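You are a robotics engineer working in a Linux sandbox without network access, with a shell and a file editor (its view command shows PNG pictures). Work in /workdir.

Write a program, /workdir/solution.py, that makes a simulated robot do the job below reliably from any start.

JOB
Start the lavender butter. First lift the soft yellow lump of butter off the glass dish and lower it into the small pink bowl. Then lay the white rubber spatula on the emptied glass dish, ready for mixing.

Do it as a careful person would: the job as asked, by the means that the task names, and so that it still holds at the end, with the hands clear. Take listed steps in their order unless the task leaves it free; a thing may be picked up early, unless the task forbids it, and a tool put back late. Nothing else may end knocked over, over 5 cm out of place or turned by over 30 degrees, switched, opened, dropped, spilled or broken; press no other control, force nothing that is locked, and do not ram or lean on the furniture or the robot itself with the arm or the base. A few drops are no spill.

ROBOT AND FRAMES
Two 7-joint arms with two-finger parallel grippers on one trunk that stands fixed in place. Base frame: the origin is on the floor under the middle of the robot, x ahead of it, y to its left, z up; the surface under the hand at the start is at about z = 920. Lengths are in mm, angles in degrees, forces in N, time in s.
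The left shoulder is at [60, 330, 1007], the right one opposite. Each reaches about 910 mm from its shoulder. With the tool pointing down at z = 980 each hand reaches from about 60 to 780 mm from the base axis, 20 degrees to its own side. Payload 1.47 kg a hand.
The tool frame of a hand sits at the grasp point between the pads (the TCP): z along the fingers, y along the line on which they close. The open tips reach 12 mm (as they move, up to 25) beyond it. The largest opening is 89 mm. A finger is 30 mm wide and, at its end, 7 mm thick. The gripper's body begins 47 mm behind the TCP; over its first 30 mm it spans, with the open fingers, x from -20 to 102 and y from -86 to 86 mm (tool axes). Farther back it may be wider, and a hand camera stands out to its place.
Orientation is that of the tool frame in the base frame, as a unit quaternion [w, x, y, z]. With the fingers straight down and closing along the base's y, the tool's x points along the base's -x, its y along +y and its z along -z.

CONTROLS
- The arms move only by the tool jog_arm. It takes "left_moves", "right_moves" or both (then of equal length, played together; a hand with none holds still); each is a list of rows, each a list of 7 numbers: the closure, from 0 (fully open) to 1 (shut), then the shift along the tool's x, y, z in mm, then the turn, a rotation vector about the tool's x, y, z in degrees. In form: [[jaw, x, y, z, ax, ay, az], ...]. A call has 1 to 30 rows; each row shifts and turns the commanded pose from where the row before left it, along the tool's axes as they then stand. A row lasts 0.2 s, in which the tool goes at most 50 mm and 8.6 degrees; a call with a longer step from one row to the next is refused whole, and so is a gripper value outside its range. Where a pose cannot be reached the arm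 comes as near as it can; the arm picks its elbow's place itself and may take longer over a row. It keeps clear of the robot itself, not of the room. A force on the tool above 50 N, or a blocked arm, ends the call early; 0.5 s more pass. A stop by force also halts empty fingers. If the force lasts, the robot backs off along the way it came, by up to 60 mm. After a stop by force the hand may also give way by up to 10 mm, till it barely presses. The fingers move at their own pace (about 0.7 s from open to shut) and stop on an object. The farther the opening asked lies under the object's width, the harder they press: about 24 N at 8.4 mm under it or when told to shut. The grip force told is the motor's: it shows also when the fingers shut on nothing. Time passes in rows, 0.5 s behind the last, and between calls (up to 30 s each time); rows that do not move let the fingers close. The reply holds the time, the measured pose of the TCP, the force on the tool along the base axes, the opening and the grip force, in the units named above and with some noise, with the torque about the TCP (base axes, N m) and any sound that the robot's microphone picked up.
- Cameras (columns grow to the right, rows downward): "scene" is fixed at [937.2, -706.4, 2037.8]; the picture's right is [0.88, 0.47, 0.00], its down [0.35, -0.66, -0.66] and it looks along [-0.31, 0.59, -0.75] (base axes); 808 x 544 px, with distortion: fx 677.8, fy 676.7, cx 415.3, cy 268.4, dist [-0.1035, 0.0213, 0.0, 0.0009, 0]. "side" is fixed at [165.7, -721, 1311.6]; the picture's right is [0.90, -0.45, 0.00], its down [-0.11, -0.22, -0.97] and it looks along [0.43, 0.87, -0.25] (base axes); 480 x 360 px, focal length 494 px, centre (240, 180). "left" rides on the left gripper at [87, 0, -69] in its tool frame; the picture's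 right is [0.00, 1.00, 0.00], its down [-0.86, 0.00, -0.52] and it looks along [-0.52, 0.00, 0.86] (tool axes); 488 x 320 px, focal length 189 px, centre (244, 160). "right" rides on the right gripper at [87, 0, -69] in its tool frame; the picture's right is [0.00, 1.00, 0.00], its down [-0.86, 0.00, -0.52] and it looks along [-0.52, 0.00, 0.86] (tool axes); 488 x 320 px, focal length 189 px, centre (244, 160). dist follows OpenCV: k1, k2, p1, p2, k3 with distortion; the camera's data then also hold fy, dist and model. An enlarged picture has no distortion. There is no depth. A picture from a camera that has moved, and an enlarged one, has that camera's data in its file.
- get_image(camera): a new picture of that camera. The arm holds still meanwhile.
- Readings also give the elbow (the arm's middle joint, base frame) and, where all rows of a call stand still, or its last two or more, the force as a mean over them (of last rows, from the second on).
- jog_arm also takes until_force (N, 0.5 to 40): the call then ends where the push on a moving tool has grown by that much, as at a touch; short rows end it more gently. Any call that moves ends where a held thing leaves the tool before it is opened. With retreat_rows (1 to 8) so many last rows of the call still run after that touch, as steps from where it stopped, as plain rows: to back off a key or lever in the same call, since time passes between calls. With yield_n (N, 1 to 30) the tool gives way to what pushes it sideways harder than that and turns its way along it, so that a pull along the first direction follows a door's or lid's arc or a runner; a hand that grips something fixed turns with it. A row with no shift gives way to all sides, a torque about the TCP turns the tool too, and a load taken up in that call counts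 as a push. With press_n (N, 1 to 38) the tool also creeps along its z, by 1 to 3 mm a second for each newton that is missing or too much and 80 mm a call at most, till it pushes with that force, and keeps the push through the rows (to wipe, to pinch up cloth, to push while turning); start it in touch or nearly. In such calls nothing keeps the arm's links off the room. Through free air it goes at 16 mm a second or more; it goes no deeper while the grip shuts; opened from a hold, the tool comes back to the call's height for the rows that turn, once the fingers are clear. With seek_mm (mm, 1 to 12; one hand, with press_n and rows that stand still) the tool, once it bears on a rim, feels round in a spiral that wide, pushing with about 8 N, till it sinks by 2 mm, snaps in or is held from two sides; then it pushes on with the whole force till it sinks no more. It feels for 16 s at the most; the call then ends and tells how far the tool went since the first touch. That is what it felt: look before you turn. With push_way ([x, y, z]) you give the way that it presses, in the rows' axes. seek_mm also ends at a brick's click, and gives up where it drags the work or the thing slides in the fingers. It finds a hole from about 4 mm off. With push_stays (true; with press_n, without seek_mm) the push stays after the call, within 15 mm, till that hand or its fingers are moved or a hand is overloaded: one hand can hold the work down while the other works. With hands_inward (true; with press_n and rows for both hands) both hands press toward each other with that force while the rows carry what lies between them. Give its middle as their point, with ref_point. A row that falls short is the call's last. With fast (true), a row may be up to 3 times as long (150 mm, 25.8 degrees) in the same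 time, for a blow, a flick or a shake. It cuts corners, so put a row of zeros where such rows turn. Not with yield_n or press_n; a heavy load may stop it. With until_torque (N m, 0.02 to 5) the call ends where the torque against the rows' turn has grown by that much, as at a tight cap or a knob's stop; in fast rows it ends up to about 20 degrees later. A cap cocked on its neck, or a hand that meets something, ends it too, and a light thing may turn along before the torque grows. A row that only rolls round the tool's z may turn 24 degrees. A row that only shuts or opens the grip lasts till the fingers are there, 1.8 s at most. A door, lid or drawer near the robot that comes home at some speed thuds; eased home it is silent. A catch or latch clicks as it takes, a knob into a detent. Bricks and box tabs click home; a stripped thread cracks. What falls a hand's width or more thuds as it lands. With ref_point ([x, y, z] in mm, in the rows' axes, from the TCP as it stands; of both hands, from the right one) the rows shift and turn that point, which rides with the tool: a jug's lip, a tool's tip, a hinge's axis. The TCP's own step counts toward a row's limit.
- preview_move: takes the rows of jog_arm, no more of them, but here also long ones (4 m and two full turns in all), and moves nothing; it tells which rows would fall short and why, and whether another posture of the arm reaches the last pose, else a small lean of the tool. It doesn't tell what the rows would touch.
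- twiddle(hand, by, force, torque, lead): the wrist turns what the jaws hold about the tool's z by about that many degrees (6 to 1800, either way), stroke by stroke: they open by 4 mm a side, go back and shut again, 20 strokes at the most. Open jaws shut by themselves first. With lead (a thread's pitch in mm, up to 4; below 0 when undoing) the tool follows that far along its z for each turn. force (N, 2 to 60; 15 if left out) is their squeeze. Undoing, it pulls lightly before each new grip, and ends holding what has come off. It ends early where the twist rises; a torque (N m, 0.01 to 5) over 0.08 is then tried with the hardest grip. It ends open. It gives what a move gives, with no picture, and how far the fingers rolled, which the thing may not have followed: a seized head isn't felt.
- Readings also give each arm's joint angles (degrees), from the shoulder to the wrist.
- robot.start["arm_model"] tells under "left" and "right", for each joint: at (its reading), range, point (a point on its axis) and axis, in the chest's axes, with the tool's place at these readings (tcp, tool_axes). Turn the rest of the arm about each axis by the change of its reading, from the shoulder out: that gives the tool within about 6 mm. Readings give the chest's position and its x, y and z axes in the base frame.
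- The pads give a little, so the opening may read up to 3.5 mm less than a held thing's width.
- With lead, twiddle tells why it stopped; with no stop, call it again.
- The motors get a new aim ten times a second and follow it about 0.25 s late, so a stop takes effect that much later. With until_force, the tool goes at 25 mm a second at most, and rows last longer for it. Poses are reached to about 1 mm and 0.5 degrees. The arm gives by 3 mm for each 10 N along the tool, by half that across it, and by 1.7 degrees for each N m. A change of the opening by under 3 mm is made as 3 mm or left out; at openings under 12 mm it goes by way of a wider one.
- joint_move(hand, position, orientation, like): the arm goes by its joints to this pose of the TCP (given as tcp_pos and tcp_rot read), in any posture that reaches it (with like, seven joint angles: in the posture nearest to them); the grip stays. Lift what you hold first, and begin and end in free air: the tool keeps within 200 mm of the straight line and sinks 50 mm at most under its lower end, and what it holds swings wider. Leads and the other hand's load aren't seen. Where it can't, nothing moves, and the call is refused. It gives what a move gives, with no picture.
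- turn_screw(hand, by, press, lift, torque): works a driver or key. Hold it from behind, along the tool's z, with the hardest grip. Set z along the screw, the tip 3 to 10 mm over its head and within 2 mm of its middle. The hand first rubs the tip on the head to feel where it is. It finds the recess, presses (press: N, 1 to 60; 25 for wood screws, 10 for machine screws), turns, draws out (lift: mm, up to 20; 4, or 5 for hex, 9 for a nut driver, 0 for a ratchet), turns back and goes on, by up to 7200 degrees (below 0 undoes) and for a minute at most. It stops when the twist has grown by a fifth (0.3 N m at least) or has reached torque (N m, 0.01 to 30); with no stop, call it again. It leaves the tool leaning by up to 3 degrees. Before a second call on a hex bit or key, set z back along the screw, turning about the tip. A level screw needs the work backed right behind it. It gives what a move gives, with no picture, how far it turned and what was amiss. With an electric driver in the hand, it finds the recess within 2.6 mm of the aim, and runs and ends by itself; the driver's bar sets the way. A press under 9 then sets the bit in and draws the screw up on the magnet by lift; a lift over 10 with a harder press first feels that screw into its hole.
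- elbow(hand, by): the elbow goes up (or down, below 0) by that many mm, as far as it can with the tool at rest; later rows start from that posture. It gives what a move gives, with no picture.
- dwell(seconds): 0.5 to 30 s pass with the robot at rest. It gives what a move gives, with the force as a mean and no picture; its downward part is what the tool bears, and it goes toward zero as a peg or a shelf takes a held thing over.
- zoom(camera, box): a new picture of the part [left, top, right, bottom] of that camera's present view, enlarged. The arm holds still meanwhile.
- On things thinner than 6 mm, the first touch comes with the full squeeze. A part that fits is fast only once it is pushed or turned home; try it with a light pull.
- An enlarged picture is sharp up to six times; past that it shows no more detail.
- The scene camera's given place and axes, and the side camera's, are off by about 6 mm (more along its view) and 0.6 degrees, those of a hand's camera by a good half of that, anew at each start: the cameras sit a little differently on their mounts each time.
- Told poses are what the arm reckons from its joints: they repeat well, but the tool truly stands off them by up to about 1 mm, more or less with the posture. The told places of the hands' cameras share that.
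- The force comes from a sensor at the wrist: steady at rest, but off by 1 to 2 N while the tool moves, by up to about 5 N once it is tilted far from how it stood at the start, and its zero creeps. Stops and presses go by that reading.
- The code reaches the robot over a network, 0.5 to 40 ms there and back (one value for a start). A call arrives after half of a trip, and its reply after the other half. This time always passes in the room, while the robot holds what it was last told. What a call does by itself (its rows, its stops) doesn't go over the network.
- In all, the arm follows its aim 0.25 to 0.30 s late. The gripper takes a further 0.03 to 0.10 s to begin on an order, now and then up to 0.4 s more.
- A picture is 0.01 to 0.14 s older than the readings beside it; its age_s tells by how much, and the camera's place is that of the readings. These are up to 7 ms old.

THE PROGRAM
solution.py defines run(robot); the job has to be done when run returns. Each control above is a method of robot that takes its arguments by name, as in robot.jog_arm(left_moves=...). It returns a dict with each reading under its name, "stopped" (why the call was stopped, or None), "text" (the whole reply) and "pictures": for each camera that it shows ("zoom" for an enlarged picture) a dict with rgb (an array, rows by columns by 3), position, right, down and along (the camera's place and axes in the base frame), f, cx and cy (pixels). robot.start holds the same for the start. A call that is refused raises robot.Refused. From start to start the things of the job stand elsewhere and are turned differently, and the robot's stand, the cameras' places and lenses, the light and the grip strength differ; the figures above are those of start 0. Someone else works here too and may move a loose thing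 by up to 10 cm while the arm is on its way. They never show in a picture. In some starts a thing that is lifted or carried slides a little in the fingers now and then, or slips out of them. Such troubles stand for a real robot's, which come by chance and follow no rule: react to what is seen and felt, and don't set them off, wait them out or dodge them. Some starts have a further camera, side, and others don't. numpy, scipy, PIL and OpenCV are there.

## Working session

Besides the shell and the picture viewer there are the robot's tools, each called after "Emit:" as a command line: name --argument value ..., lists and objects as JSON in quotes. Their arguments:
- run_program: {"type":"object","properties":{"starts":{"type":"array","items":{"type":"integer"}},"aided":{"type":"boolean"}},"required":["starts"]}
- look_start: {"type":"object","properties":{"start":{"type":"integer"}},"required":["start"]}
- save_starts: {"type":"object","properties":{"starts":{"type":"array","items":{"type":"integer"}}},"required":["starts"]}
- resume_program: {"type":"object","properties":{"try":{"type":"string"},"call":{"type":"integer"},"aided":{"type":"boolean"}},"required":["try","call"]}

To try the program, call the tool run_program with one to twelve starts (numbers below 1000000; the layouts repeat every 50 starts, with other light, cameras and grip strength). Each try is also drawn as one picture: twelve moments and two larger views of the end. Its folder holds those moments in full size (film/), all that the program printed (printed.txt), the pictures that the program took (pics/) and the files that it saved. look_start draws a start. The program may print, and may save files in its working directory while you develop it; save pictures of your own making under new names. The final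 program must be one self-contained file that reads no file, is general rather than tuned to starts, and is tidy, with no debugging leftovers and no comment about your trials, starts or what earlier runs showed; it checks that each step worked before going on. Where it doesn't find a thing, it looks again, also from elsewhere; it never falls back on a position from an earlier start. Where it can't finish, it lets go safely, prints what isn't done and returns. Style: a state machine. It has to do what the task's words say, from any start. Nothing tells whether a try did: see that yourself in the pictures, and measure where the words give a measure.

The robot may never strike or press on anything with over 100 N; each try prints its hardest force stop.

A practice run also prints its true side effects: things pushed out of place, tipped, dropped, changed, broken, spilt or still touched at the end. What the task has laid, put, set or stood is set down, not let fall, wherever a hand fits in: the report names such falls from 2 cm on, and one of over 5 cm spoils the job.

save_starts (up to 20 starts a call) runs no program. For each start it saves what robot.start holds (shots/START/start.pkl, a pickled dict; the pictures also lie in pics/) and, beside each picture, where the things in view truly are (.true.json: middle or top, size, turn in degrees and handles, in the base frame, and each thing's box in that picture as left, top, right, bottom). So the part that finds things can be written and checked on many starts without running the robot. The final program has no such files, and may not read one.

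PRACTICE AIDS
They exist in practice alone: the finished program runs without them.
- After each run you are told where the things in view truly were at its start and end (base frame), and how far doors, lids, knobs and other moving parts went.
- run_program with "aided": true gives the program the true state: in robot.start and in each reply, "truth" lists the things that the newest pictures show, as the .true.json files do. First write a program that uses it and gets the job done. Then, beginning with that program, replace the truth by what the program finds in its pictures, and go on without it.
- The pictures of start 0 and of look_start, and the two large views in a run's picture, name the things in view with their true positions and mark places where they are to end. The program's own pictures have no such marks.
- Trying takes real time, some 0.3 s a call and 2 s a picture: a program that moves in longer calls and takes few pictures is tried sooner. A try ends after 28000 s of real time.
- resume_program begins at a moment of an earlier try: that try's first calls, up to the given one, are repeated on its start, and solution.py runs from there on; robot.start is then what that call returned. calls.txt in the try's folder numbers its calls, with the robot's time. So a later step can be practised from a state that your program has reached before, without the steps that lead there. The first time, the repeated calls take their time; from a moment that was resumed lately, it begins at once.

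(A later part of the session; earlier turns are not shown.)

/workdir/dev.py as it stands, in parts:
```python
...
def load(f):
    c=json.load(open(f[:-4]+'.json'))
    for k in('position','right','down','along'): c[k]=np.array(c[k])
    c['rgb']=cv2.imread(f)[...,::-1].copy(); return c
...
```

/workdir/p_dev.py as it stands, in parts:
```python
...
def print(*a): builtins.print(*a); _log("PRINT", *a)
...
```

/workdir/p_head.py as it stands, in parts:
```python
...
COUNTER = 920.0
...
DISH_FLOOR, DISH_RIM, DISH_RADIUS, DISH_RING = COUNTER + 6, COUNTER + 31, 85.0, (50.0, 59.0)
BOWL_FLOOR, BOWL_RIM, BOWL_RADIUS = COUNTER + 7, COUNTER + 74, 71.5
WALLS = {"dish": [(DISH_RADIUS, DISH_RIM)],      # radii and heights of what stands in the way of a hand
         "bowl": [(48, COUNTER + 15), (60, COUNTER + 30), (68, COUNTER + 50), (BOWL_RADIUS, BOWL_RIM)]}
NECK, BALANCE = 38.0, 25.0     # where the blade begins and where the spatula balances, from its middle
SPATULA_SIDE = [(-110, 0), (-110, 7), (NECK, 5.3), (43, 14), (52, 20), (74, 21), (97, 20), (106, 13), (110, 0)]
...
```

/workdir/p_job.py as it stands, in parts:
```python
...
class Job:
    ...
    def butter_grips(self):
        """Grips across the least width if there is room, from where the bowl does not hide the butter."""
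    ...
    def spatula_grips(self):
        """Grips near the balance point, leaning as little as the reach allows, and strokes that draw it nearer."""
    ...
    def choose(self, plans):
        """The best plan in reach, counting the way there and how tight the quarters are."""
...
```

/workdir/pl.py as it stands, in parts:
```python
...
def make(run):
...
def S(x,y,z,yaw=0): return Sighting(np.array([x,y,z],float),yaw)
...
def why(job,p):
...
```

```bash
cd /workdir && cat p_vision.py; cat build.sh vw.sh p_near.py p_dev.py; ls runs | tail -20
```

```text
# ---------------------------------------------------------------------------------------------- seeing

@dataclass
class Sighting:
    place: np.ndarray
    yaw: float = 0.0      # of the long axis; for the spatula, from the handle to the blade
    score: float = 0.0


def project(picture, points):
    """Column and row of points in a picture; far outside it for points that it cannot show."""
    rays = points - picture["position"]
    depth = rays @ picture["along"]
    x, y = (rays @ picture[axis] / np.maximum(depth, 1.0) for axis in ("right", "down"))
    r2 = x * x + y * y
    hidden = depth < 1.0
    if picture.get("dist") is not None:
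        k1, k2, p1, p2, k3 = picture["dist"]
        gain = 1 + r2 * (k1 + r2 * (k2 + r2 * k3))
        x, y = (x * gain + 2 * p1 * x * y + p2 * (r2 + 2 * x * x),
                y * gain + 2 * p2 * x * y + p1 * (r2 + 2 * y * y))
        hidden = hidden | (r2 > 1.5)
    column = picture["cx"] + picture["f"] * x
    row = picture["cy"] + picture.get("fy", picture["f"]) * y
    return np.where(hidden, -1e4, column), np.where(hidden, -1e4, row)


def painted_out(picture, balls):
    """The picture with black over the balls, so that what they hide counts as unseen."""
    rgb = picture["rgb"].copy()
    for *centre, radius in balls:
        column, row = project(picture, np.array(centre))
        size = (radius + 10) * picture["f"] / max((centre - picture["position"]) @ picture["along"], 100.0)
        cv2.circle(rgb, (int(column), int(row)), int(size), (0, 0, 0), cv2.FILLED)
    return {**picture, "rgb": rgb}


def blur(image, sigma):
    return cv2.GaussianBlur(image, (0, 0), sigma)


def correlate(image, kernel):
    return cv2.filter2D(image.astype(np.float32), -1, kernel.astype(np.float32), borderType=cv2.BORDER_CONSTANT)


class TopView:
    """A square of the level plane at height z as a picture shows it; rows run along x, columns along y.

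    Broad black parts, such as the fingers, are left out of what is valid.
    """

    def __init__(self, picture, middle, half, z, step):
        self.step, self.z = step, z
        ticks = step * np.arange(-round(half / step), round(half / step) + 1)
        self.x, self.y = np.meshgrid(middle[0] + ticks, middle[1] + ticks, indexing="ij")
        column, row = project(picture, np.stack([self.x, self.y, np.full_like(self.x, z)], -1))
        rgb = picture["rgb"].astype(np.float32)
        self.seen = (column > 1) & (column < rgb.shape[1] - 2) & (row > 1) & (row < rgb.shape[0] - 2)
        pixels_per_step = step * picture["f"] / np.linalg.norm(at(middle, z) - picture["position"])
        rgb = cv2.remap(blur(rgb, max(0.6, 0.45 * pixels_per_step)), column.astype(np.float32),
                        row.astype(np.float32), cv2.INTER_LINEAR, borderMode=cv2.BORDER_REPLICATE)
        red, green, blue = np.moveaxis(np.log(rgb + 8), -1, 0)
        self.light = (red + green + blue) / 3
        self.red, self.yellow, self.pink = red - green, green - blue, red + blue - 2 * green
        level = np.percentile(self.light[self.seen], 75) if self.seen.any() else 0.0
        dark = (self.light < level - 1.15).astype(np.uint8)
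        broad = cv2.morphologyEx(dark, cv2.MORPH_OPEN, np.ones((2 * round(6 / step) + 1,) * 2, np.uint8))
        margin = int(np.ceil(2 + 2.5 / pixels_per_step))
        self.valid = self.seen & ~ndimage.binary_dilation(self.seen & (broad > 0), iterations=margin)

    def usable(self):
        return self.valid.sum() * self.step ** 2 > 3000

    def above_usual(self, channel):
        return channel - np.median(channel[self.valid])

    def slope(self, channel, least_noise):
        """The gradient as complex numbers (x + iy), in units of its own noise."""
        dx, dy = np.gradient(blur(channel, 0.8))
        slope = (dx + 1j * dy) * self.valid
        return slope / max(np.median(np.abs(slope[self.valid])), least_noise)

    def blobs(self, mask):
        """The connected parts of a mask, each as a mask of its own."""
        labels, count = ndimage.label(ndimage.binary_opening(mask & self.valid))
        return (ndimage.binary_fill_holes(labels == label) for label in range(1, count + 1))

    def matcher(self, field, least_seen):
        """Gives a function that tells, for every cell, how well the field agrees with an outline centred there."""
        size = self.x.shape[0]
        padded = (fft.next_fast_len(size + int(120 / self.step)),) * 2
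        field_spectrum = fft.fft2(field.astype(np.complex64), padded)
        valid_spectrum = fft.rfft2(self.valid.astype(np.float32), padded)

        def match(points, normals):
            cells = tuple(np.round(part / self.step).astype(int) for part in (points.real, points.imag))
            kernel, weight = np.zeros(padded, np.complex64), np.zeros(padded, np.float32)
            np.add.at(kernel, cells, normals / len(points))
            np.add.at(weight, cells, 1 / len(points))
            agreement = fft.ifft2(field_spectrum * fft.fft2(kernel).conj()).real
            seen = fft.irfft2(valid_spectrum * fft.rfft2(weight).conj(), padded)
            return (agreement / np.maximum(seen, least_seen))[:size, :size]
        return match

    def best(self, scores, yaw=0.0):
        cell = np.unravel_index(np.argmax(scores), scores.shape)
        return Sighting(np.array([self.x[cell], self.y[cell], self.z]), yaw, score=float(scores[cell]))


def soften(slope, knee):
    """Weak and strong edges count alike once they stand clear of the noise."""
    return slope / np.hypot(np.abs(slope), knee)


def circle(count=240):
    return np.exp(2j * np.pi * np.arange(count) / count)


def spatula_outline(breadth):
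    """Points round the spatula, a millimetre apart, and their inward normals; the blade shows with that breadth."""
    corners = [complex(along, across * (breadth if along > NECK else 1.0)) for along, across in SPATULA_SIDE]
    corners += [corner.conjugate() for corner in corners[-2::-1]]
    points, normals = [], []
    for a, b in zip(corners, corners[1:]):
        count = round(abs(b - a))
        points += list(a + (b - a) * (np.arange(count) + 0.5) / count)
        normals += [-1j * (b - a) / abs(b - a)] * count
    return np.array(points), np.array(normals)


def find_butter(picture, near, within):
    """The lump is a patch of its own size and its own yellow; its yaw lies across its least width."""
    view = TopView(picture, near, within + 70, COUNTER + 20, 1.0 if within < 150 else 2.0)
    if not view.usable():
        return None
    yellow, red = view.above_usual(blur(view.yellow, 1.0)), view.above_usual(view.red)
    found = []
    for blob in view.blobs(yellow > 0.2):
        cells = np.stack([view.x[blob], view.y[blob]], -1)
        if not 700 < len(cells) * view.step ** 2 < 5000 or apart(cells.mean(0), near) > within:
            continue
        if not 0.22 < np.median(yellow[blob]) < 0.6 or np.median(red[blob]) > 0.09:
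            continue
        yaws = np.arange(0.0, 180.0, 3.0)
        across = cells @ np.array([heading(yaw + 90)[:2] for yaw in yaws]).T
        widths = np.ptp(across, axis=0)
        narrow = np.argmin(ndimage.gaussian_filter1d(widths, 3, mode="wrap"))
        if widths.max() < 105 and widths.min() > 20:
            offset = (across[:, narrow].max() + across[:, narrow].min()) / 2 - across[:, narrow].mean()
            place = at(cells.mean(0), view.z) + offset * heading(yaws[narrow] + 90)
            found.append(Sighting(place, yaws[narrow]))
    return min(found, key=lambda lump: apart(lump.place, near), default=None)


def at_best_range(finder):
    """A camera sits a little nearer or farther than it is told to, which changes the size of what is close by."""
    def find(picture, near, within):
        shifts = (0, -7, 7, 14, 21) if np.linalg.norm(picture["position"] - near) < 350 else (0,)
        sightings = [finder({**picture, "position": picture["position"] + shift * picture["along"]}, near, within)
                     for shift in shifts]
        return max(filter(None, sightings), key=lambda sighting: sighting.score, default=None)
    return find


@at_best_range
def find_bowl(picture, near, within):
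    """The bowl is a pink disc with a round rim."""
    view = TopView(picture, near, within + 100, BOWL_RIM, 1.5 if within < 150 else 2.5)
    if not view.usable():
        return None
    rim = view.matcher(soften(view.slope(view.pink, 0.002), 4), 0.6)(BOWL_RADIUS * circle(), -circle())
    ticks = np.arange(-round(60 / view.step), round(60 / view.step) + 1) * view.step
    disc = np.hypot(*np.meshgrid(ticks, ticks)) < 60
    pink = view.valid & (view.pink > np.percentile(view.pink[view.valid], 30) + 0.17)
    filled = correlate(pink, disc) / np.maximum(correlate(view.valid, disc), 0.6 * disc.sum())
    bowl = view.best(rim * (filled > 0.45) * (np.hypot(view.x - near[0], view.y - near[1]) < within))
    return bowl if bowl.score > 0.4 else None


@at_best_range
def find_dish(picture, near, within):
    """The glass shows little of itself but the dark ring of its foot."""
    view = TopView(picture, near, within + 80, COUNTER + 2, 1.5 if within < 150 else 2.5)
    if not view.usable():
        return None
    match = view.matcher(soften(view.slope(view.light, 0.004), 5), 0.6)
    inner, outer = match(DISH_RING[0] * circle(), -circle()), match(DISH_RING[1] * circle(), circle())
    dish = view.best(np.minimum(inner, outer) * (np.hypot(view.x - near[0], view.y - near[1]) < within))
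    return dish if dish.score > 0.4 else None


def match_spatula(picture, near, within, z, breadth):
    """The spatula is known by its outline: all yaws are tried coarsely, then the best few places finely.

    It is lighter and redder than what it lies on, but glare can spoil either cue, so several blends are tried.
    """
    points, normals = spatula_outline(breadth)
    in_blade, on_left = points.real > NECK, points.imag > 0
    quarters = [(in_blade == blade) & (on_left == left) for blade in (False, True) for left in (False, True)]

    def search(middle, radius, step, yaws, parts, red_shares):
        """The best place for each yaw and blend; a weak part of the outline weighs most."""
        view = TopView(picture, middle, radius + 125, z, step)
        if not view.usable():
            return
        allowed = np.hypot(view.x - middle[0], view.y - middle[1]) < radius
        light, red = view.slope(view.light, 0.002), view.slope(view.red, 0.0007)
        for share in red_shares:
            match = view.matcher(soften(light + share * red, 4), 0.7)
            for yaw in yaws:
                turn = np.exp(1j * np.radians(yaw))
                scores = np.array([match(points[part] * turn, normals[part] * turn) for part in parts])
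                yield view.best((scores.mean(0) + scores.min(0)) / 2 * allowed, yaw)

    guesses = []
    coarse = search(near, within, 2.5, np.arange(0.0, 360.0, 3.0), [in_blade, ~in_blade], (0.0, 1.0))
    for guess in sorted(coarse, key=lambda sighting: -sighting.score):
        if all(abs(wrap(guess.yaw - other.yaw)) > 10 or apart(guess.place, other.place) > 40 for other in guesses):
            guesses.append(guess)
    fine = [sighting for guess in guesses[:6] for sighting in
            search(guess.place, 12, 1.25, guess.yaw + np.arange(-2.0, 2.1), quarters, (0.0, 0.5, 1.5))]
    return max(fine, key=lambda sighting: sighting.score, default=Sighting(at(near, z)))


def find_spatula(picture, near, within):
    """It may lie flat, on edge, with one end up or across the dish; the height last known is tried first."""
    ways_to_lie = [(BOARD + 5, 1.0), (BOARD + 9, 0.65), (BOARD + 18, 1.0), (DISH_RIM + 5, 1.0)]
    best = Sighting(near)
    for z, breadth in sorted(ways_to_lie, key=lambda way: abs(way[0] - near[2])):
        best = max(best, match_spatula(picture, near, within, z, breadth), key=lambda sighting: sighting.score)
        if best.score > 0.75:
            break
    return best if best.score > 0.56 else None


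def front_edge(picture):
    """The x at which the light counter ends toward the robot, in a picture taken from across the counter."""
    view = TopView(picture, WORK_MIDDLE, 480, COUNTER, 8.0)
    middle = len(view.x) // 2
    light = np.percentile((view.light * view.seen)[:middle, middle - 40:middle + 25], 70, axis=1)
    off_counter = np.flatnonzero(light < np.median(light[-20:]) - 0.45)
    return view.x[off_counter.max(initial=0), 0]


def tall_things(pictures):
    """Points inside whatever stands tall on the counter: from its foot up, no picture shows bare counter there."""
    levels = COUNTER + np.arange(5.0, 215.0, 10.0)
    bare, witnesses = False, 0
    for picture in pictures:
        counter = TopView(picture, WORK_MIDDLE, 240, COUNTER, 8.0)
        if not counter.usable():
            continue
        light, yellow = np.median(counter.light[counter.valid]), np.median(counter.yellow[counter.valid])
        views = [TopView(picture, WORK_MIDDLE, 560, z, 8.0) for z in levels]
        slack = 1 + int(np.linalg.norm(picture["position"] - WORK_MIDDLE) > 900)
        odd = np.array([ndimage.binary_dilation((view.light < light - 0.75) | (view.yellow > yellow + 0.2),
                                                iterations=slack) for view in views])
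        seen = np.array([view.seen for view in views])
        bare, witnesses = bare | (seen & ~odd), witnesses + seen
    if np.max(witnesses) < 2:
        return np.empty((0, 3))
    solid = ~bare & (witnesses >= 2)
    tall = levels > BOWL_RIM
    standing = (solid[~tall].mean(0) > 0.4) & ndimage.maximum_filter1d(solid[tall], 3, axis=0).cumprod(0).astype(bool)
    standing &= solid[tall]
    certain = standing & (views[0].x > front_edge(pictures[0]) + 35)
    level, row, column = np.nonzero(certain | (standing & np.roll(certain, -4, axis=1)))
    return np.stack([views[0].x[row, column], views[0].y[row, column], levels[tall][level]], -1)
#!/bin/bash
cd /workdir
extra=""; for a in "$@"; do extra="$extra p_$a.py"; done
cat p_head.py p_vision.py p_motion.py p_job.py $extra > solution.py
python3 -m py_compile solution.py && rm -rf __pycache__/solution*
#!/bin/bash
# vw.sh run from-pattern n : compact log without pictures
sed -n "/$2/,\$p" $1/log.txt | grep -vE "get_image| zoom " | sed -E 's/ q \[.*elb [0-9]+//; s/stopped in row ([0-9]+) \([a-z]+ hand\): the/!\1/; s/cam \[[^]]*\] //; s/\.0([],) ])/\1/g; s/ F \[[^]]*\]//; s/\.[0-9]([],])/\1/g' | cut -c1-140 | head -${3:-40}

# ---- development only: lets the load fall once, just short of its vessel
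_jog = Arm.jog
_rng = np.random.default_rng()
_at = {"butter": _rng.uniform(75, 125), "spatula": _rng.uniform(70, 170)}
_jobs = []
_init = Job.__init__
def _keep(self, robot): _init(self, robot); _jobs.append(self)
Job.__init__ = _keep
def _drop_jog(self, rows, **options):
    if self.load and _at[self.load.name] > 0:
        goal = _jobs[0].seen[{"butter": "bowl", "spatula": "dish"}[self.load.name]].place
        place, axes = self.pose.place.copy(), self.pose.axes
        for i, r in enumerate(rows):
            place = place + axes @ np.array(r[1:4]); axes = axes @ Rotation.from_rotvec(np.radians(r[4:])).as_matrix()
            if apart(place, goal) < _at[self.load.name]:
                _log("DROP", self.load.name, "at", round(apart(place, goal)))
                _at[self.load.name] = 0
                jaw = rows[0][0]
                rows = list(rows[:i + 1]) + [[1 - (self.reading("width") + 14) / OPEN, 0, 0, 0, 0, 0, 0]] * 3 + [[jaw, 0, 0, 0, 0, 0, 0]] * 4
                break
    return _jog(self, rows[:30], **options)
Arm.jog = _drop_jog


# ---- development only
import builtins, time
_LOG = open("log.txt", "w")
def _log(*a): builtins.print(*a, file=_LOG, flush=True)
def print(*a): builtins.print(*a); _log("PRINT", *a)
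class _Spy:
    def __init__(s, robot):
        s.r = robot; s.start = robot.start; s.Refused = robot.Refused; s.n = 0; s.truth = {}; s.note(robot.start)
    def note(s, r):
        for t in r.get("truth") or []:
            if "centre" in t and t["name"] in ("butter lump", "rubber spatula", "glass dish", "small bowl", "jar cap", "teaspoon", "dish towel"):
                old = s.truth.get(t["name"])
                if old is None or np.linalg.norm(np.subtract(old["centre"], t["centre"])) > 2.5 or abs(wrap(old.get("yaw", 0) - t.get("yaw", 0))) > 2:
                    _log("   TRUE", t["name"], t["centre"], t.get("yaw"), t.get("tilt"), t.get("foot_top_z", t.get("top_z")))
                    s.truth[t["name"]] = t
    def __getattr__(s, name):
        def call(**k):
            r = getattr(s.r, name)(**k); s.n += 1
            side = "left" if "left_moves" in k or k.get("hand") == "left" else "right"
            if name in ("jog_arm", "elbow", "dwell", "joint_move"):
                R = Rotation.from_quat(np.roll(r[side + "_tcp_rot"], -1)).as_matrix()
                e = Rotation.from_matrix(R * [1, -1, -1]).as_euler("ZYX", degrees=True) * [1, -1, 1]
                rows = k.get(side + "_moves", [[0]])
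                _log(f"{s.n} t{r['t']:.1f} {name[:3]} {side[0]} n{len(rows)} f{k.get('until_force', '')} ask{(1 - rows[-1][0]) * 89:.0f}", r[side + "_tcp_pos"], e.round(1).tolist(),
                     "w", r[side + "_width"], r[side + "_finger_force"], "F", r[side + "_force"], "q", np.round(r[side + "_joint angles"]).astype(int).tolist(),
                     "elb", round(r[side + "_elbow"][2]), (r["stopped"] or "")[:40])
            else:
                _log(s.n, name, k if name != "preview_move" else r["text"][:200])
            s.note(r)
            return r
        return call
def _spy_finder(name, f):
    def g(picture, near, within):
        r = f(picture, near, within)
        _log("   find", name, "cam", picture["position"].round().tolist(), within, r and (r.place.round(1).tolist(), round(float(r.yaw), 1), round(r.score, 2)))
        return r
    return g
for _n in FINDERS: FINDERS[_n] = _spy_finder(_n, FINDERS[_n])
_choose = Job.choose
def _spy_choose(self, plans):
    t0 = time.time(); p = _choose(self, plans)
    if p:
        c, route = self.best_route(p.arm, p.hover, p.opening, p.avoid, p.corners())
        room = self.room_along(p.arm, route + p.arm.route([p.hover, *p.corners()]), p.opening, p.avoid)
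        _log("   plan", p.arm.side, p.pose.place.round().tolist(), round(wrap(p.pose.yaw)), round(p.pose.pitch), "open", p.opening, "along", p.along, "DRAW%d" % np.linalg.norm(p.stroke) if p.stroke is not None else "", "cost", round(p.cost, 1), round(c, 1),
             "room", round(room[:len(route)].min()), round(room[len(route):].min()), "top", round(max(q.place[2] for q in route)), "stretch", round(p.arm.stretch(p.pose)), "cpu", round(time.time() - t0, 1))
    return p
Job.choose = _spy_choose
_fd = Job.feel_down
def _spy_fd(self, plan):
    r = _fd(self, plan); _log("   felt", plan.arm.load and plan.arm.load.name, round(r, 1), "pitch", round(plan.pose.pitch)); return r
Job.feel_down = _spy_fd
def run(robot):
    job = Job(_Spy(robot)); job.run(); _log("END", job.to_do)
016_start50
016_start52
016_start53
016_start58
016_start62
016_start66
016_start68
016_start70
017_start112
017_start51
017_start54
017_start58
017_start62
017_start64
018_start52
018_start53
018_start58
018_start66
018_start68
018_start71
```

```bash
cd /workdir && ./vw.sh runs/018_start53 "DROP spatula" 70; echo ======; ./vw.sh runs/018_start66 "DROP spatula" 75
```

```text
DROP spatula at 126
91 t141.8 jog l n15 f ask0 [654, -9, 1009] [-38, 30, 0] w 0 21.6 
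   TRUE rubber spatula [670, -12, 927] 134 4 [916, 938]
92 t142.9 jog l n3 f ask0 [654, -9, 1009] [-38, 30, 0] w 0 21.6 
PRINT LAY_SPATULA: the spatula slipped out of the fingers
93 t144.1 jog l n3 f ask0 [654, -9, 1009] [-38, 30, 0] w 0 21.3 
94 t145.2 jog l n2 f ask17 [654, -9, 1009] [-38, 30, 0] w 16.8 0 
95 t146.1 jog l n2 f ask17 [654, -9, 1023] [-38, 30, 0] w 16.8 0.1 
96 t147.4 jog l n2 f ask34 [654, -9, 1023] [-38, 30, 0] w 34 0.1 
97 t148.3 jog l n2 f ask34 [654, -9, 1037] [-38, 30, 0] w 34 0 
98 t149.5 jog l n2 f ask51 [654, -9, 1037] [-38, 30, 0] w 50.8 0 
99 t150.4 jog l n2 f ask51 [654, -10, 1051] [-38, 30, 0] w 50.8 0 
100 t151.3 jog l n1 f ask66 [654, -10, 1051] [-38, 30, 0] w 66 0 
101 t153.4 jog l n7 f ask66 [646, -5, 1240] [-37, 30, -0] w 66 0.1 
102 t155.8 joi l n1 f ask89 [369, 470, 1280] [115, -20, -0] w 66 0.1 
103 t156.8 jog l n1 f ask89 [369, 470, 1280] [115, -20, -0] w 88.8 0 
   find dish 140 ([530, -36, 922], 0, 0.93)
   find bowl 140 ([511, 223, 994], 0, 0.82)
   find butter 140 ([515, 229, 940], 174, 0)
   find spatula 140 ([668, -42, 956], 135, 0.82)
   plan right [661, -34, 975] -45 5 open 50 along 12  cost 1.7 2.1 room 35 17 top 1280 stretch 624 cpu 0.9
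107 t164.8 jog r n25 f ask89 [641, -36, 1049] [-45, 5, -0] w 88.8 0 
   find spatula 140 ([670, -15, 929], 134, 0.93)
   find dish 40 ([533, -26, 922], 0, 0.9)
   plan right [681, -27, 949] -46 10 open 50 along -15  cost 2.8 1 room 35 22 top 1050 stretch 630 cpu 0.9
109 t171.9 jog r n2 f ask89 [657, -26, 1024] [-45, 9, 0] w 88.8 0 
   find spatula 140 ([670, -15, 929], 134, 0.94)
   find dish 40 ([531, -26, 922], 0, 0.9)
   plan right [681, -27, 949] -46 10 open 50 along -15  cost 2.8 0.9 room 35 23 top 1025 stretch 630 cpu 0.7
111 t175.8 jog r n1 f ask50 [657, -26, 1020] [-46, 10, -0] w 50 0.1 
112 t178.9 jog r n13 f4 ask50 [681, -28, 960] [-46, 10, 0] w 50 0 
113 t180.7 jog r n18 f2.5 ask50 [681, -27, 949] [-46, 10, 0] w 50 0.2 !6 force
   felt None 0.7 pitch 10
   find spatula 140 ([670, -14, 929], 134, 0.94)
115 t182.6 jog r n1 f ask50 [681, -27, 953] [-46, 10, 0] w 50 0 
116 t183.8 jog r n1 f ask0 [681, -27, 952] [-46, 10, -0] w 11.6 28.3 
117 t185.3 jog r n5 f ask0 [670, -31, 1000] [-46, 10, -0] w 11.6 27.9 
   TRUE rubber spatula [658, -17, 974] 134 3 [965, 984]
   TRUE glass dish [530, -27, 946] 78 12 [904, 988]
   plan right [545, -18, 978] 30 10 open 35 along 0  cost 0.8 0 room 35 35 top 1006 stretch 501 cpu 0.1
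118 t188.6 jog r n13 f ask0 [544, -17, 1007] [29, 9, 0] w 11.6 28 
   TRUE rubber spatula [528, -27, 982] -150 3 [973, 991]
   TRUE glass dish [460, -165, 949] 121 15 [902, 997]
   find dish 140 None
120 t190.2 jog r n5 f ask0 [543, -17, 1078] [29, 9, 0] w 11.6 28 
   TRUE rubber spatula [528, -26, 1053] -150 3 [1044, 1061]
   TRUE glass dish [460, -141, 938] 114 3 [918, 958]
122 t191.7 jog r n5 f ask0 [544, -17, 1006] [29, 10, 0] w 11.6 28.3 
   TRUE rubber spatula [528, -27, 981] -150 3 [971, 990]
   TRUE glass dish [459, -142, 935] 114 0 [920, 951]
   find dish 140 ([461, -146, 922], 0, 0.69)
   plan right [476, -141, 978] 20 10 open 35 along 0  cost 0.4 0 room 35 35 top 1006 stretch 394 cpu 0.0
123 t193.9 jog r n8 f ask0 [476, -141, 1006] [20, 9, 0] w 11.6 28.1 
   TRUE rubber spatula [459, -148, 981] -160 3 [972, 990]
   find dish 140 ([459, -143, 922], 0, 0.78)
   plan right [474, -138, 978] 20 10 open 35 along 0  cost 0.1 0 room 35 35 top 1006 stretch 394 cpu 0.0
125 t194.7 jog r n1 f ask0 [474, -137, 1006] [20, 9, -0] w 11.6 28.4 
   TRUE rubber spatula [456, -144, 981] -160 3 [972, 990]
126 t196.1 jog r n4 f4 ask0 [473, -136, 990] [20, 10, 0] w 11.6 28.1 
   TRUE rubber spatula [456, -143, 965] -160 3 [955, 975]
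127 t197.6 jog r n18 f2.5 ask0 [474, -137, 981] [20, 10, 0] w 11.6 27.7 !5 force
   TRUE rubber spatula [457, -144, 957] -160 3 [947, 966]
   felt spatula 3.8 pitch 10
   find dish 140 ([459, -143, 922], 0, 0.81)
129 t198.8 jog r n2 f ask29 [474, -137, 982] [20, 10, 0] w 28.1 0.1 
   TRUE rubber spatula [457, -143, 953] -160 1 [948, 959]
130 t199.7 jog r n2 f ask29 [473, -137, 996] [20, 10, 0] w 28.1 0 
131 t200.8 jog r n2 f ask45 [473, -137, 996] [20, 10, 0] w 45.2 0.1 
132 t201.7 jog r n2 f ask45 [474, -136, 1010] [20, 10, 0] w 45.2 0 
133 t202.8 jog r n2 f ask62 [474, -136, 1010] [20, 10, 0] w 62 0 
======
DROP spatula at 91
119 t212.7 jog r n15 f ask0 [537, -23, 1004] [96, 4, -0] w 0 16.2 
   TRUE rubber spatula [540, -55, 924] 92 1 [918, 930]
120 t213.9 jog r n3 f ask0 [537, -23, 1004] [96, 4, -0] w 0 17.2 
PRINT LAY_SPATULA: the spatula slipped out of the fingers
121 t215.1 jog r n3 f ask0 [537, -23, 1004] [96, 4, -0] w 0 16.8 
122 t216.2 jog r n2 f ask17 [537, -23, 1004] [96, 4, -0] w 16.8 0.1 
123 t217.2 jog r n2 f ask17 [537, -22, 1019] [96, 4, -0] w 16.8 0.1 
124 t218.4 jog r n2 f ask34 [537, -22, 1019] [96, 4, -0] w 33.9 0 
125 t219.4 jog r n2 f ask34 [536, -23, 1033] [96, 4, -0] w 33.9 0.1 
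126 t220.6 jog r n2 f ask51 [536, -23, 1033] [96, 4, -0] w 50.8 0.1 
127 t221.6 jog r n2 f ask51 [537, -22, 1047] [96, 4, -0] w 50.8 0 
128 t222.6 jog r n1 f ask66 [537, -22, 1047] [96, 4, -0] w 66.1 0 
129 t224.9 jog r n7 f ask66 [485, -53, 1240] [96, 4, -0] w 66.1 0 
130 t228.5 joi r n1 f ask89 [369, -470, 1279] [-114, -20, 0] w 66.1 0 
131 t229.5 jog r n1 f ask89 [369, -470, 1279] [-114, -20, 0] w 88.9 0 
   find dish 140 ([446, -25, 922], 0, 0.92)
   find bowl 140 ([474, 190, 994], 0, 0.58)
   find butter 140 ([447, 205, 940], 135, 0)
   find spatula 140 ([572, -71, 956], 93, 0.86)
   plan right [573, -87, 974] -87 0 open 50 along -15  cost 3.5 1.2 room 35 21 top 1280 stretch 537 cpu 8.1
135 t240.5 jog r n23 f ask89 [574, -87, 1049] [-87, -0, -0] w 88.9 0.1 
   find spatula 140 ([545, -64, 929], 92, 0.87)
   find dish 40 ([437, -26, 922], 0, 0.89)
   plan right [547, -114, 944] -64 0 open 62 along -50  cost 7.4 0.6 room 35 26 top 1050 stretch 493 cpu 12.5
137 t259.2 jog r n5 f ask89 [546, -113, 1019] [-64, 0, 0] w 88.9 0.1 
   find spatula 140 ([545, -64, 929], 92, 0.83)
   find dish 40 ([439, -23, 922], 0, 0.87)
   plan right [547, -114, 944] -64 0 open 62 along -50  cost 7.2 0.6 room 35 26 top 1019 stretch 493 cpu 11.3
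139 t272.6 jog r n1 f ask62 [546, -113, 1018] [-64, 0, -0] w 61.9 0 
140 t275.8 jog r n13 f4 ask62 [546, -114, 956] [-64, -0, -0] w 61.9 0.2 
   TRUE rubber spatula [527, -29, 924] 94 1 [918, 930]
141 t277.7 jog r n18 f2.5 ask62 [547, -114, 944] [-64, -0, -0] w 61.9 0 !6 force
   felt None -0 pitch 0
   find spatula 140 None
143 t283.4 jog r n1 f ask62 [546, -114, 949] [-63, -0, -0] w 61.9 0.1 
144 t285 jog r n1 f ask0 [546, -114, 949] [-63, -0, -0] w 0 17 
PRINT TAKE_SPATULA: the fingers closed on no spatula
145 t286 jog r n1 f ask15 [547, -113, 950] [-63, -0, -0] w 14.7 0 
146 t287 jog r n2 f ask15 [546, -114, 1009] [-63, -0, -0] w 14.7 0 
147 t289.3 jog r n8 f ask15 [510, -131, 1241] [-63, -0, 0] w 14.7 0.2 
148 t290.8 joi r n1 f ask89 [369, -470, 1280] [-115, -20, -0] w 14.7 0.2 
149 t292.2 jog r n1 f ask89 [369, -469, 1280] [-115, -20, -0] w 88.9 0 
   find dish 140 ([446, -25, 922], 0, 0.92)
   find bowl 140 ([474, 190, 994], 0, 0.59)
   find butter 140 ([447, 205, 940], 135, 0)
   find spatula 140 ([538, -29, 929], 94, 0.9)
   plan right [538, -17, 946] -74 0 open 56 along 12  cost 2.3 5.6 room 35 5 top 1280 stretch 529 cpu 15.5
153 t315.2 jog r n26 f ask89 [537, -18, 1018] [-73, 0, 0] w 88.9 0.2 
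   find spatula 140 ([530, -35, 929], 93, 0.88)
   find dish 40 ([437, -25, 922], 0, 0.84)
   plan right [529, -23, 947] -87 0 open 50 along 12  cost 0.1 6.7 room 35 2 top 1022 stretch 520 cpu 9.0
155 t326.5 jog r n3 f ask89 [528, -23, 1020] [-86, 0, -0] w 88.9 0 
   find spatula 140 ([530, -36, 929], 93, 0.87)
   find dish 40 ([439, -28, 922], 0, 0.81)
   plan right [529, -25, 947] -87 0 open 50 along 12  cost 0 6.1 room 35 4 top 1022 stretch 519 cpu 7.8
157 t336.6 jog r n1 f ask50 [529, -24, 1021] [-87, -0, -0] w 50 0.1 
158 t339.8 jog r n13 f4 ask50 [529, -24, 965] [-86, 0, 0] w 50 0 !13 forc
159 t340.8 jog r n20 f2.5 ask50 [529, -24, 965] [-86, 0, 0] w 50 0.3 !2 force
160 t341.9 jog r n20 f2.5 ask50 [530, -24, 965] [-86, 0, 0] w 50 0.5 !2 force
   felt None 18.8 pitch 0
161 t343.2 jog r n4 f ask50 [528, -24, 1022] [-86, 0, -0] w 50 0 
   find spatula 140 ([530, -36, 929], 93, 0.84)
   find dish 40 ([439, -28, 922], 0, 0.77)
163 t345.4 jog r n1 f ask50 [529, -25, 1020] [-87, 0, -0] w 50 0.2 
164 t348.8 jog r n13 f4 ask50 [529, -23, 963] [-86, -0, 0] w 50 0 !13 forc
165 t349.8 jog r n20 f2.5 ask50 [529, -23, 963] [-86, -0, 0] w 50 0.2 !3 force
166 t350.9 jog r n19 f2.5 ask50 [529, -23, 963] [-86, -0, 0] w 50 0.5 !3 force
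   felt None 16.7 pitch 0
167 t351.7 jog r n1 f ask50 [529, -23, 966] [-86, -0, 0] w 50 0 
168 t352.9 jog r n1 f ask0 [529, -22, 968] [-86, -0, 0] w 15.7 20.6 
   TRUE glass dish [452, -27, 935] 79 0 [920, 951]
169 t354.6 jog r n6 f ask0 [552, -25, 1014] [-86, -0, 0] w 9.1 20.9 
   TRUE rubber spatula [534, -30, 924] 96 1 [918, 930]
   TRUE glass dish [480, -31, 953] 80 19 [903, 1002]
```

```bash
cd /workdir && cat pl.py; python3 - <<'E'
import json
d=json.load(open('shots/3/pics/000_scene.true.json'))
for t in (d if isinstance(d,list) else d.get('things',d)):
    print(t)
E
ls shots | head -60
```

```text
import re,sys,time
from dev import load,pickle,glob,os,truths
exec(''.join(open(f'p_{n}.py').read() for n in('head','vision','motion','job')))
class Fake:
    class Refused(Exception): pass
def make(run):
    s=int(run.split('start')[1])%50
    s=s if os.path.exists(f'shots/{s}') else s+50
    r=Fake(); r.start=pickle.load(open(f'shots/{s}/start.pkl','rb'))
    job=Job(r)
    for arm in job.arms:
        m=re.search(r'joi %s .* q (\[.*?\])'%arm.side[0],open(run+'/log.txt').read())
        arm.reply=dict(r.start); arm.reply[arm.side+'_joint angles']=eval(m[1]); arm.reply[arm.side+'_tcp_pos']=arm.lookout.place
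        arm.reply[arm.side+'_tcp_rot']=np.roll(Rotation.from_matrix(arm.lookout.axes).as_quat(),1)
    fs=sorted(glob.glob(run+'/pics/*.png')); fs=[f for f in fs if not os.path.basename(f).startswith('000')][:3]
    pics=[load(f) for f in fs]
    pics[0]=painted_out(pics[0],np.vstack([arm.body(arm.angles,arm.pose,arm.opening) for arm in job.arms]))
    job.obstacles=cKDTree(tall_things(pics)); job.pics=pics
    return job
def S(x,y,z,yaw=0): return Sighting(np.array([x,y,z],float),yaw)
def show(job,plans,n=8):
    plans=[p for p in plans if p.arm.reaches(p.pose.shifted(12*UP))]; out=[]
    for p in plans:
        p.hover=p.arm.within_reach(p.hover); poses=[p.hover]+p.arm.route([p.hover,*p.corners()])
        pre=p.arm.route([p.arm.pose,p.hover.at_height(1280),p.hover])
        room=job.room_along(p.arm,pre+poses,p.opening,p.avoid)
        out.append((-99 if room is None else room[len(pre):].min(),p))
    print(len(plans),'in reach')
    for r,p in sorted(out,key=lambda x:-x[0])[:n]: print(round(r,1),p.arm.side,p.pose.place.round(),round(wrap(p.pose.yaw)),p.pose.pitch,p.opening,p.along,p.stroke is not None,round(p.cost,1))
    return sorted(out,key=lambda x:-x[0])
def why(job,p):
    pre=p.arm.route([p.arm.pose,p.hover.at_height(1280),p.hover]); poses=[p.hover]+p.arm.route([p.hover,*p.corners()])
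    B=p.arm.sweep(pre+poses,p.opening)[len(pre):]
    g,i=job.obstacles.query(B[...,:3]); g=g+MAP_SWELL-B[...,3]; k=np.unravel_index(g.argmin(),g.shape)
    print('  tall',round(g.min(),1),'pose',k[0],'of',len(B),'ball',k[1],B[k].round(),job.obstacles.data[i[k]])
    for name,wall in WALLS.items():
        off=np.linalg.norm(B[...,:2]-job.seen[name].place[:2],axis=-1)
        g=np.min([np.hypot(off-r,B[...,2]-z) for r,z in wall],0)-B[...,3]; k=np.unravel_index(g.argmin(),g.shape)
        print('  ',name,round(g.min(),1),'pose',k[0],'ball',k[1],B[k].round())
{'name': 'butter lump', 'centre': [536.0, -26.0, 938.0], 'corners': [[517.0, -46.0, 930.0], [548.0, -54.0, 937.0], [548.0, -1.0, 936.0], [529.0, 4.0, 930.0]], 'top_z': 968.0, 'box': [378, 286, 412, 325]}
{'name': 'pink bowl', 'top': [514.0, 244.0, 927.0], 'size': [51.0, 51.0], 'yaw': -12.0}
{'name': 'rubber spatula', 'centre': [798.0, 1.0, 928.0], 'size': [220.0, 42.0, 9.0], 'yaw': 143.0, 'tilt': 1, 'foot_top_z': [922.0, 934.0], 'box': [162, 342, 300, 388]}
{'name': 'glass dish', 'centre': [535.0, -24.0, 935.0], 'size': [208.0, 170.0, 31.0], 'yaw': 76.0, 'tilt': 0, 'foot_top_z': [920.0, 951.0], 'box': [339, 259, 452, 351]}
{'name': 'jar cap', 'centre': [625.0, -209.0, 1032.0], 'size': [46.0, 44.0, 27.0], 'yaw': 117.0, 'tilt': 0, 'foot_top_z': [1018.0, 1045.0], 'box': [289, 189, 323, 220]}
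{'name': 'lavender sprig', 'centre': [523.0, -212.0, 924.0], 'size': [114.0, 8.0, 9.0], 'yaw': -176.0, 'tilt': 0, 'foot_top_z': [920.0, 929.0], 'box': [338, 234, 397, 253]}
{'name': 'lavender jar', 'centre': [625.0, -209.0, 976.0], 'size': [41.0, 41.0, 112.0], 'yaw': 117.0, 'tilt': 0, 'foot_top_z': [920.0, 1032.0], 'box': [292, 213, 327, 264]}
{'name': 'teaspoon', 'centre': [425.0, 67.0, 928.0], 'size': [147.0, 28.0, 16.0], 'yaw': -83.0, 'tilt': 1, 'foot_top_z': [919.0, 936.0], 'box': [458, 305, 514, 367]}
{'name': 'dish towel', 'centre': [549.0, -304.0, 938.0], 'corners': [[462.0, -256.0, 925.0], [471.0, -348.0, 953.0], [639.0, -356.0, 934.0], [637.0, -252.0, 936.0]], 'top_z': 960.0, 'own_corners': [[624.0, -267.0, 934.0], [623.0, -338.0, 927.0], [642.0, -337.0, 939.0], [654.0, -289.0, 926.0]], 'lies_open': 0.2, 'box': [285, 184, 394, 239]}
{'name': 'small bowl', 'centre': [514.0, 244.0, 957.0], 'size': [145.0, 141.0, 74.0], 'yaw': -12.0, 'tilt': 0, 'foot_top_z': [920.0, 994.0], 'box': [421, 361, 540, 461]}
0
1
10
11
12
13
14
15
16
17
18
19
2
20
21
22
23
24
25
26
27
28
29
3
4
5
50
51
52
53
54
55
56
57
58
59
6
60
61
62
63
64
65
66
67
68
69
7
8
9
```

```bash
cd /workdir && ls runs/018_start68 | head -20; cat runs/018_start68/printed.txt; grep -n "jar cap" runs/018_start58/log.txt; sed -n '/^116 /,/^119 /p' runs/018_start53/log.txt | cut -c1-150
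```

```text
calls.txt
film
film.png
log.txt
pics
printed.txt
solution.py
LOWER_BUTTER: the butter slipped out of the fingers
LAY_SPATULA: the spatula slipped out of the fingers
5:   TRUE jar cap [575.0, -259.0, 1032.0] 117.0 0 [1018.0, 1045.0]
116 t183.8 jog r n1 f ask0 [681.1, -27.3, 952.6] [-46.0, 10.1, -0.1] w 11.6 28.3 F [-0.4, -0.6, -0.4] q [21, 49, 17, 49, -23, 81, 82] elb 1161 
117 t185.3 jog r n5 f ask0 [670.7, -31.2, 1000.1] [-46.0, 10.2, -0.0] w 11.6 27.9 F [-0.6, -0.6, -2.4] q [22, 47, 17, 45, -22, 88, 80] elb 1170 
   TRUE rubber spatula [658.0, -17.0, 974.0] 134.0 3 [965.0, 984.0]
   TRUE glass dish [530.0, -27.0, 946.0] 78.0 12 [904.0, 988.0]
   plan right [545.0, -18.0, 978.0] 30 10 open 35.0 along 0.0  cost 0.8 0.0 room 35 35 top 1006 stretch 501 cpu 0.1
118 t188.6 jog r n13 f ask0 [544.4, -17.7, 1007.3] [29.6, 9.9, 0.6] w 11.6 28.0 F [-0.1, -0.9, -1.9] q [2, 14, 35, 98, -10, 60, 9] elb 1281 
   TRUE rubber spatula [528.0, -27.0, 982.0] -150.0 3 [973.0, 991.0]
   TRUE glass dish [460.0, -165.0, 949.0] 121.0 15 [902.0, 997.0]
119 get_image {'camera': 'right'}
```

```bash
cd /workdir && python3 - <<'E'
import re
s=open('p_head.py').read()
old=s[s.index('WALLS = {'):s.index('NECK, BALANCE')]
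new='''# Radii and heights of what stands in the way of a hand; the dish's handles count as if they went all round.
WALLS = {"dish": [(55, DISH_FLOOR), (72, COUNTER + 17), (DISH_RADIUS, DISH_RIM), (100, DISH_RIM - 3)],
         "bowl": [(48, COUNTER + 15), (60, COUNTER + 30), (68, COUNTER + 50), (BOWL_RADIUS, BOWL_RIM)]}
'''
s=s.replace(old,new)
open('p_head.py','w').write(s)
E
cat > o3.py <<'E'
from pl import *
job=make('runs/018_start66')
job.seen={'dish':S(437,-26,922),'bowl':S(474,190,994),'butter':S(447,205,940),'spatula':S(530,-35,929,93)}
t=time.time(); p=job.choose(job.spatula_grips()); print(time.time()-t, p and (p.arm.side,p.pose,p.opening,p.along,p.cost))
if p: why(job,p)
job.seen['spatula']=S(545,-64,929,92)
t=time.time(); p=job.choose(job.spatula_grips()); print(time.time()-t, p and (p.arm.side,p.pose,p.opening,p.along,p.cost))
if p: why(job,p)
job=make('runs/018_start53')
job.seen={'dish':S(531,-26,922),'bowl':S(511,223,994),'butter':S(515,229,940),'spatula':S(670,-15,929,134)}
t=time.time(); p=job.choose(job.spatula_grips()); print(time.time()-t, p and (p.arm.side,p.pose,p.opening,p.along,p.cost))
if p: why(job,p)
for b in [(521,100),(480,95),(560,100),(600,60),(640,-20)]:
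    job.seen['butter']=S(*b,940,30)
    t=time.time(); p=job.choose(job.butter_grips()); print(b,round(time.time()-t,1), p and (p.arm.side,p.pose,p.opening,p.along,p.cost))
E
export OMP_NUM_THREADS=1 OPENBLAS_NUM_THREADS=1; timeout 550 python3 o3.py
```

```text
39.189627170562744 ('right', Pose(place=array([ 534.1868765 , -114.89036278,  944.40833264]), yaw=297, pitch=0, roll=0.0), 62.0, -80, np.float64(10.667295895316053))
  tall 22.0 pose 3 of 4 ball 7 [ 574. -192. 1019.   26.] [ 538. -192. 1015.]
   dish 7.7 pose 3 ball 8 [ 507. -129.  939.   18.]
   bowl 171.9 pose 3 ball 5 [ 514.  -75. 1049.   32.]
25.298008918762207 ('right', Pose(place=array([ 546.74497484, -113.96954135,  944.40833264]), yaw=296, pitch=0, roll=0.0), 62.0, -50, np.float64(8.179396818286646))
  tall 28.1 pose 3 of 4 ball 3 [ 531. -122. 1034.   42.] [ 522. -176. 1015.]
   dish 13.6 pose 3 ball 9 [ 514. -130.  959.   18.]
   bowl 172.9 pose 3 ball 5 [ 527.  -74. 1049.   32.]
5.165043115615845 ('right', Pose(place=array([681.11168114, -26.50648265, 948.88234293]), yaw=314, pitch=10, roll=0.0), 50.0, -15, np.float64(4.19602535142707))
  tall 103.5 pose 2 of 4 ball 10 [ 637.  -51. 1013.   26.] [ 626. -168. 1005.]
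   dish 14.3 pose 3 ball 9 [658. -45. 964.  18.]
   bowl 144.4 pose 3 ball 5 [ 638.   18. 1044.   32.]
(521, 100) 2.4 ('left', Pose(place=array([521.        , 100.        , 934.73253849]), yaw=90, pitch=0, roll=0.0), 82.0, 0.0, np.float64(6.170762991452507))
(480, 95) 3.0 ('left', Pose(place=array([480.        ,  95.        , 933.81138551]), yaw=285, pitch=0, roll=0.0), 84.5, 0.0, np.float64(8.13720420628758))
(560, 100) 2.0 ('left', Pose(place=array([561.05109555, 103.92274198, 939.79030556]), yaw=75, pitch=20, roll=0.0), 79.5, 0.0, np.float64(6.87749990098045))
(600, 60) 3.9 ('left', Pose(place=array([598.62895501,  58.62895501, 939.53399993]), yaw=225, pitch=10, roll=0.0), 74.5, 0.0, np.float64(4.7465288741120855))
(640, -20) 3.5 ('left', Pose(place=array([642.07285988, -20.        , 938.77456162]), yaw=0, pitch=10, roll=0.0), 77.0, 0.0, np.float64(5.287018341418091))
```

```bash
cd /workdir && ./build.sh dev
```

```text
(no output)
```

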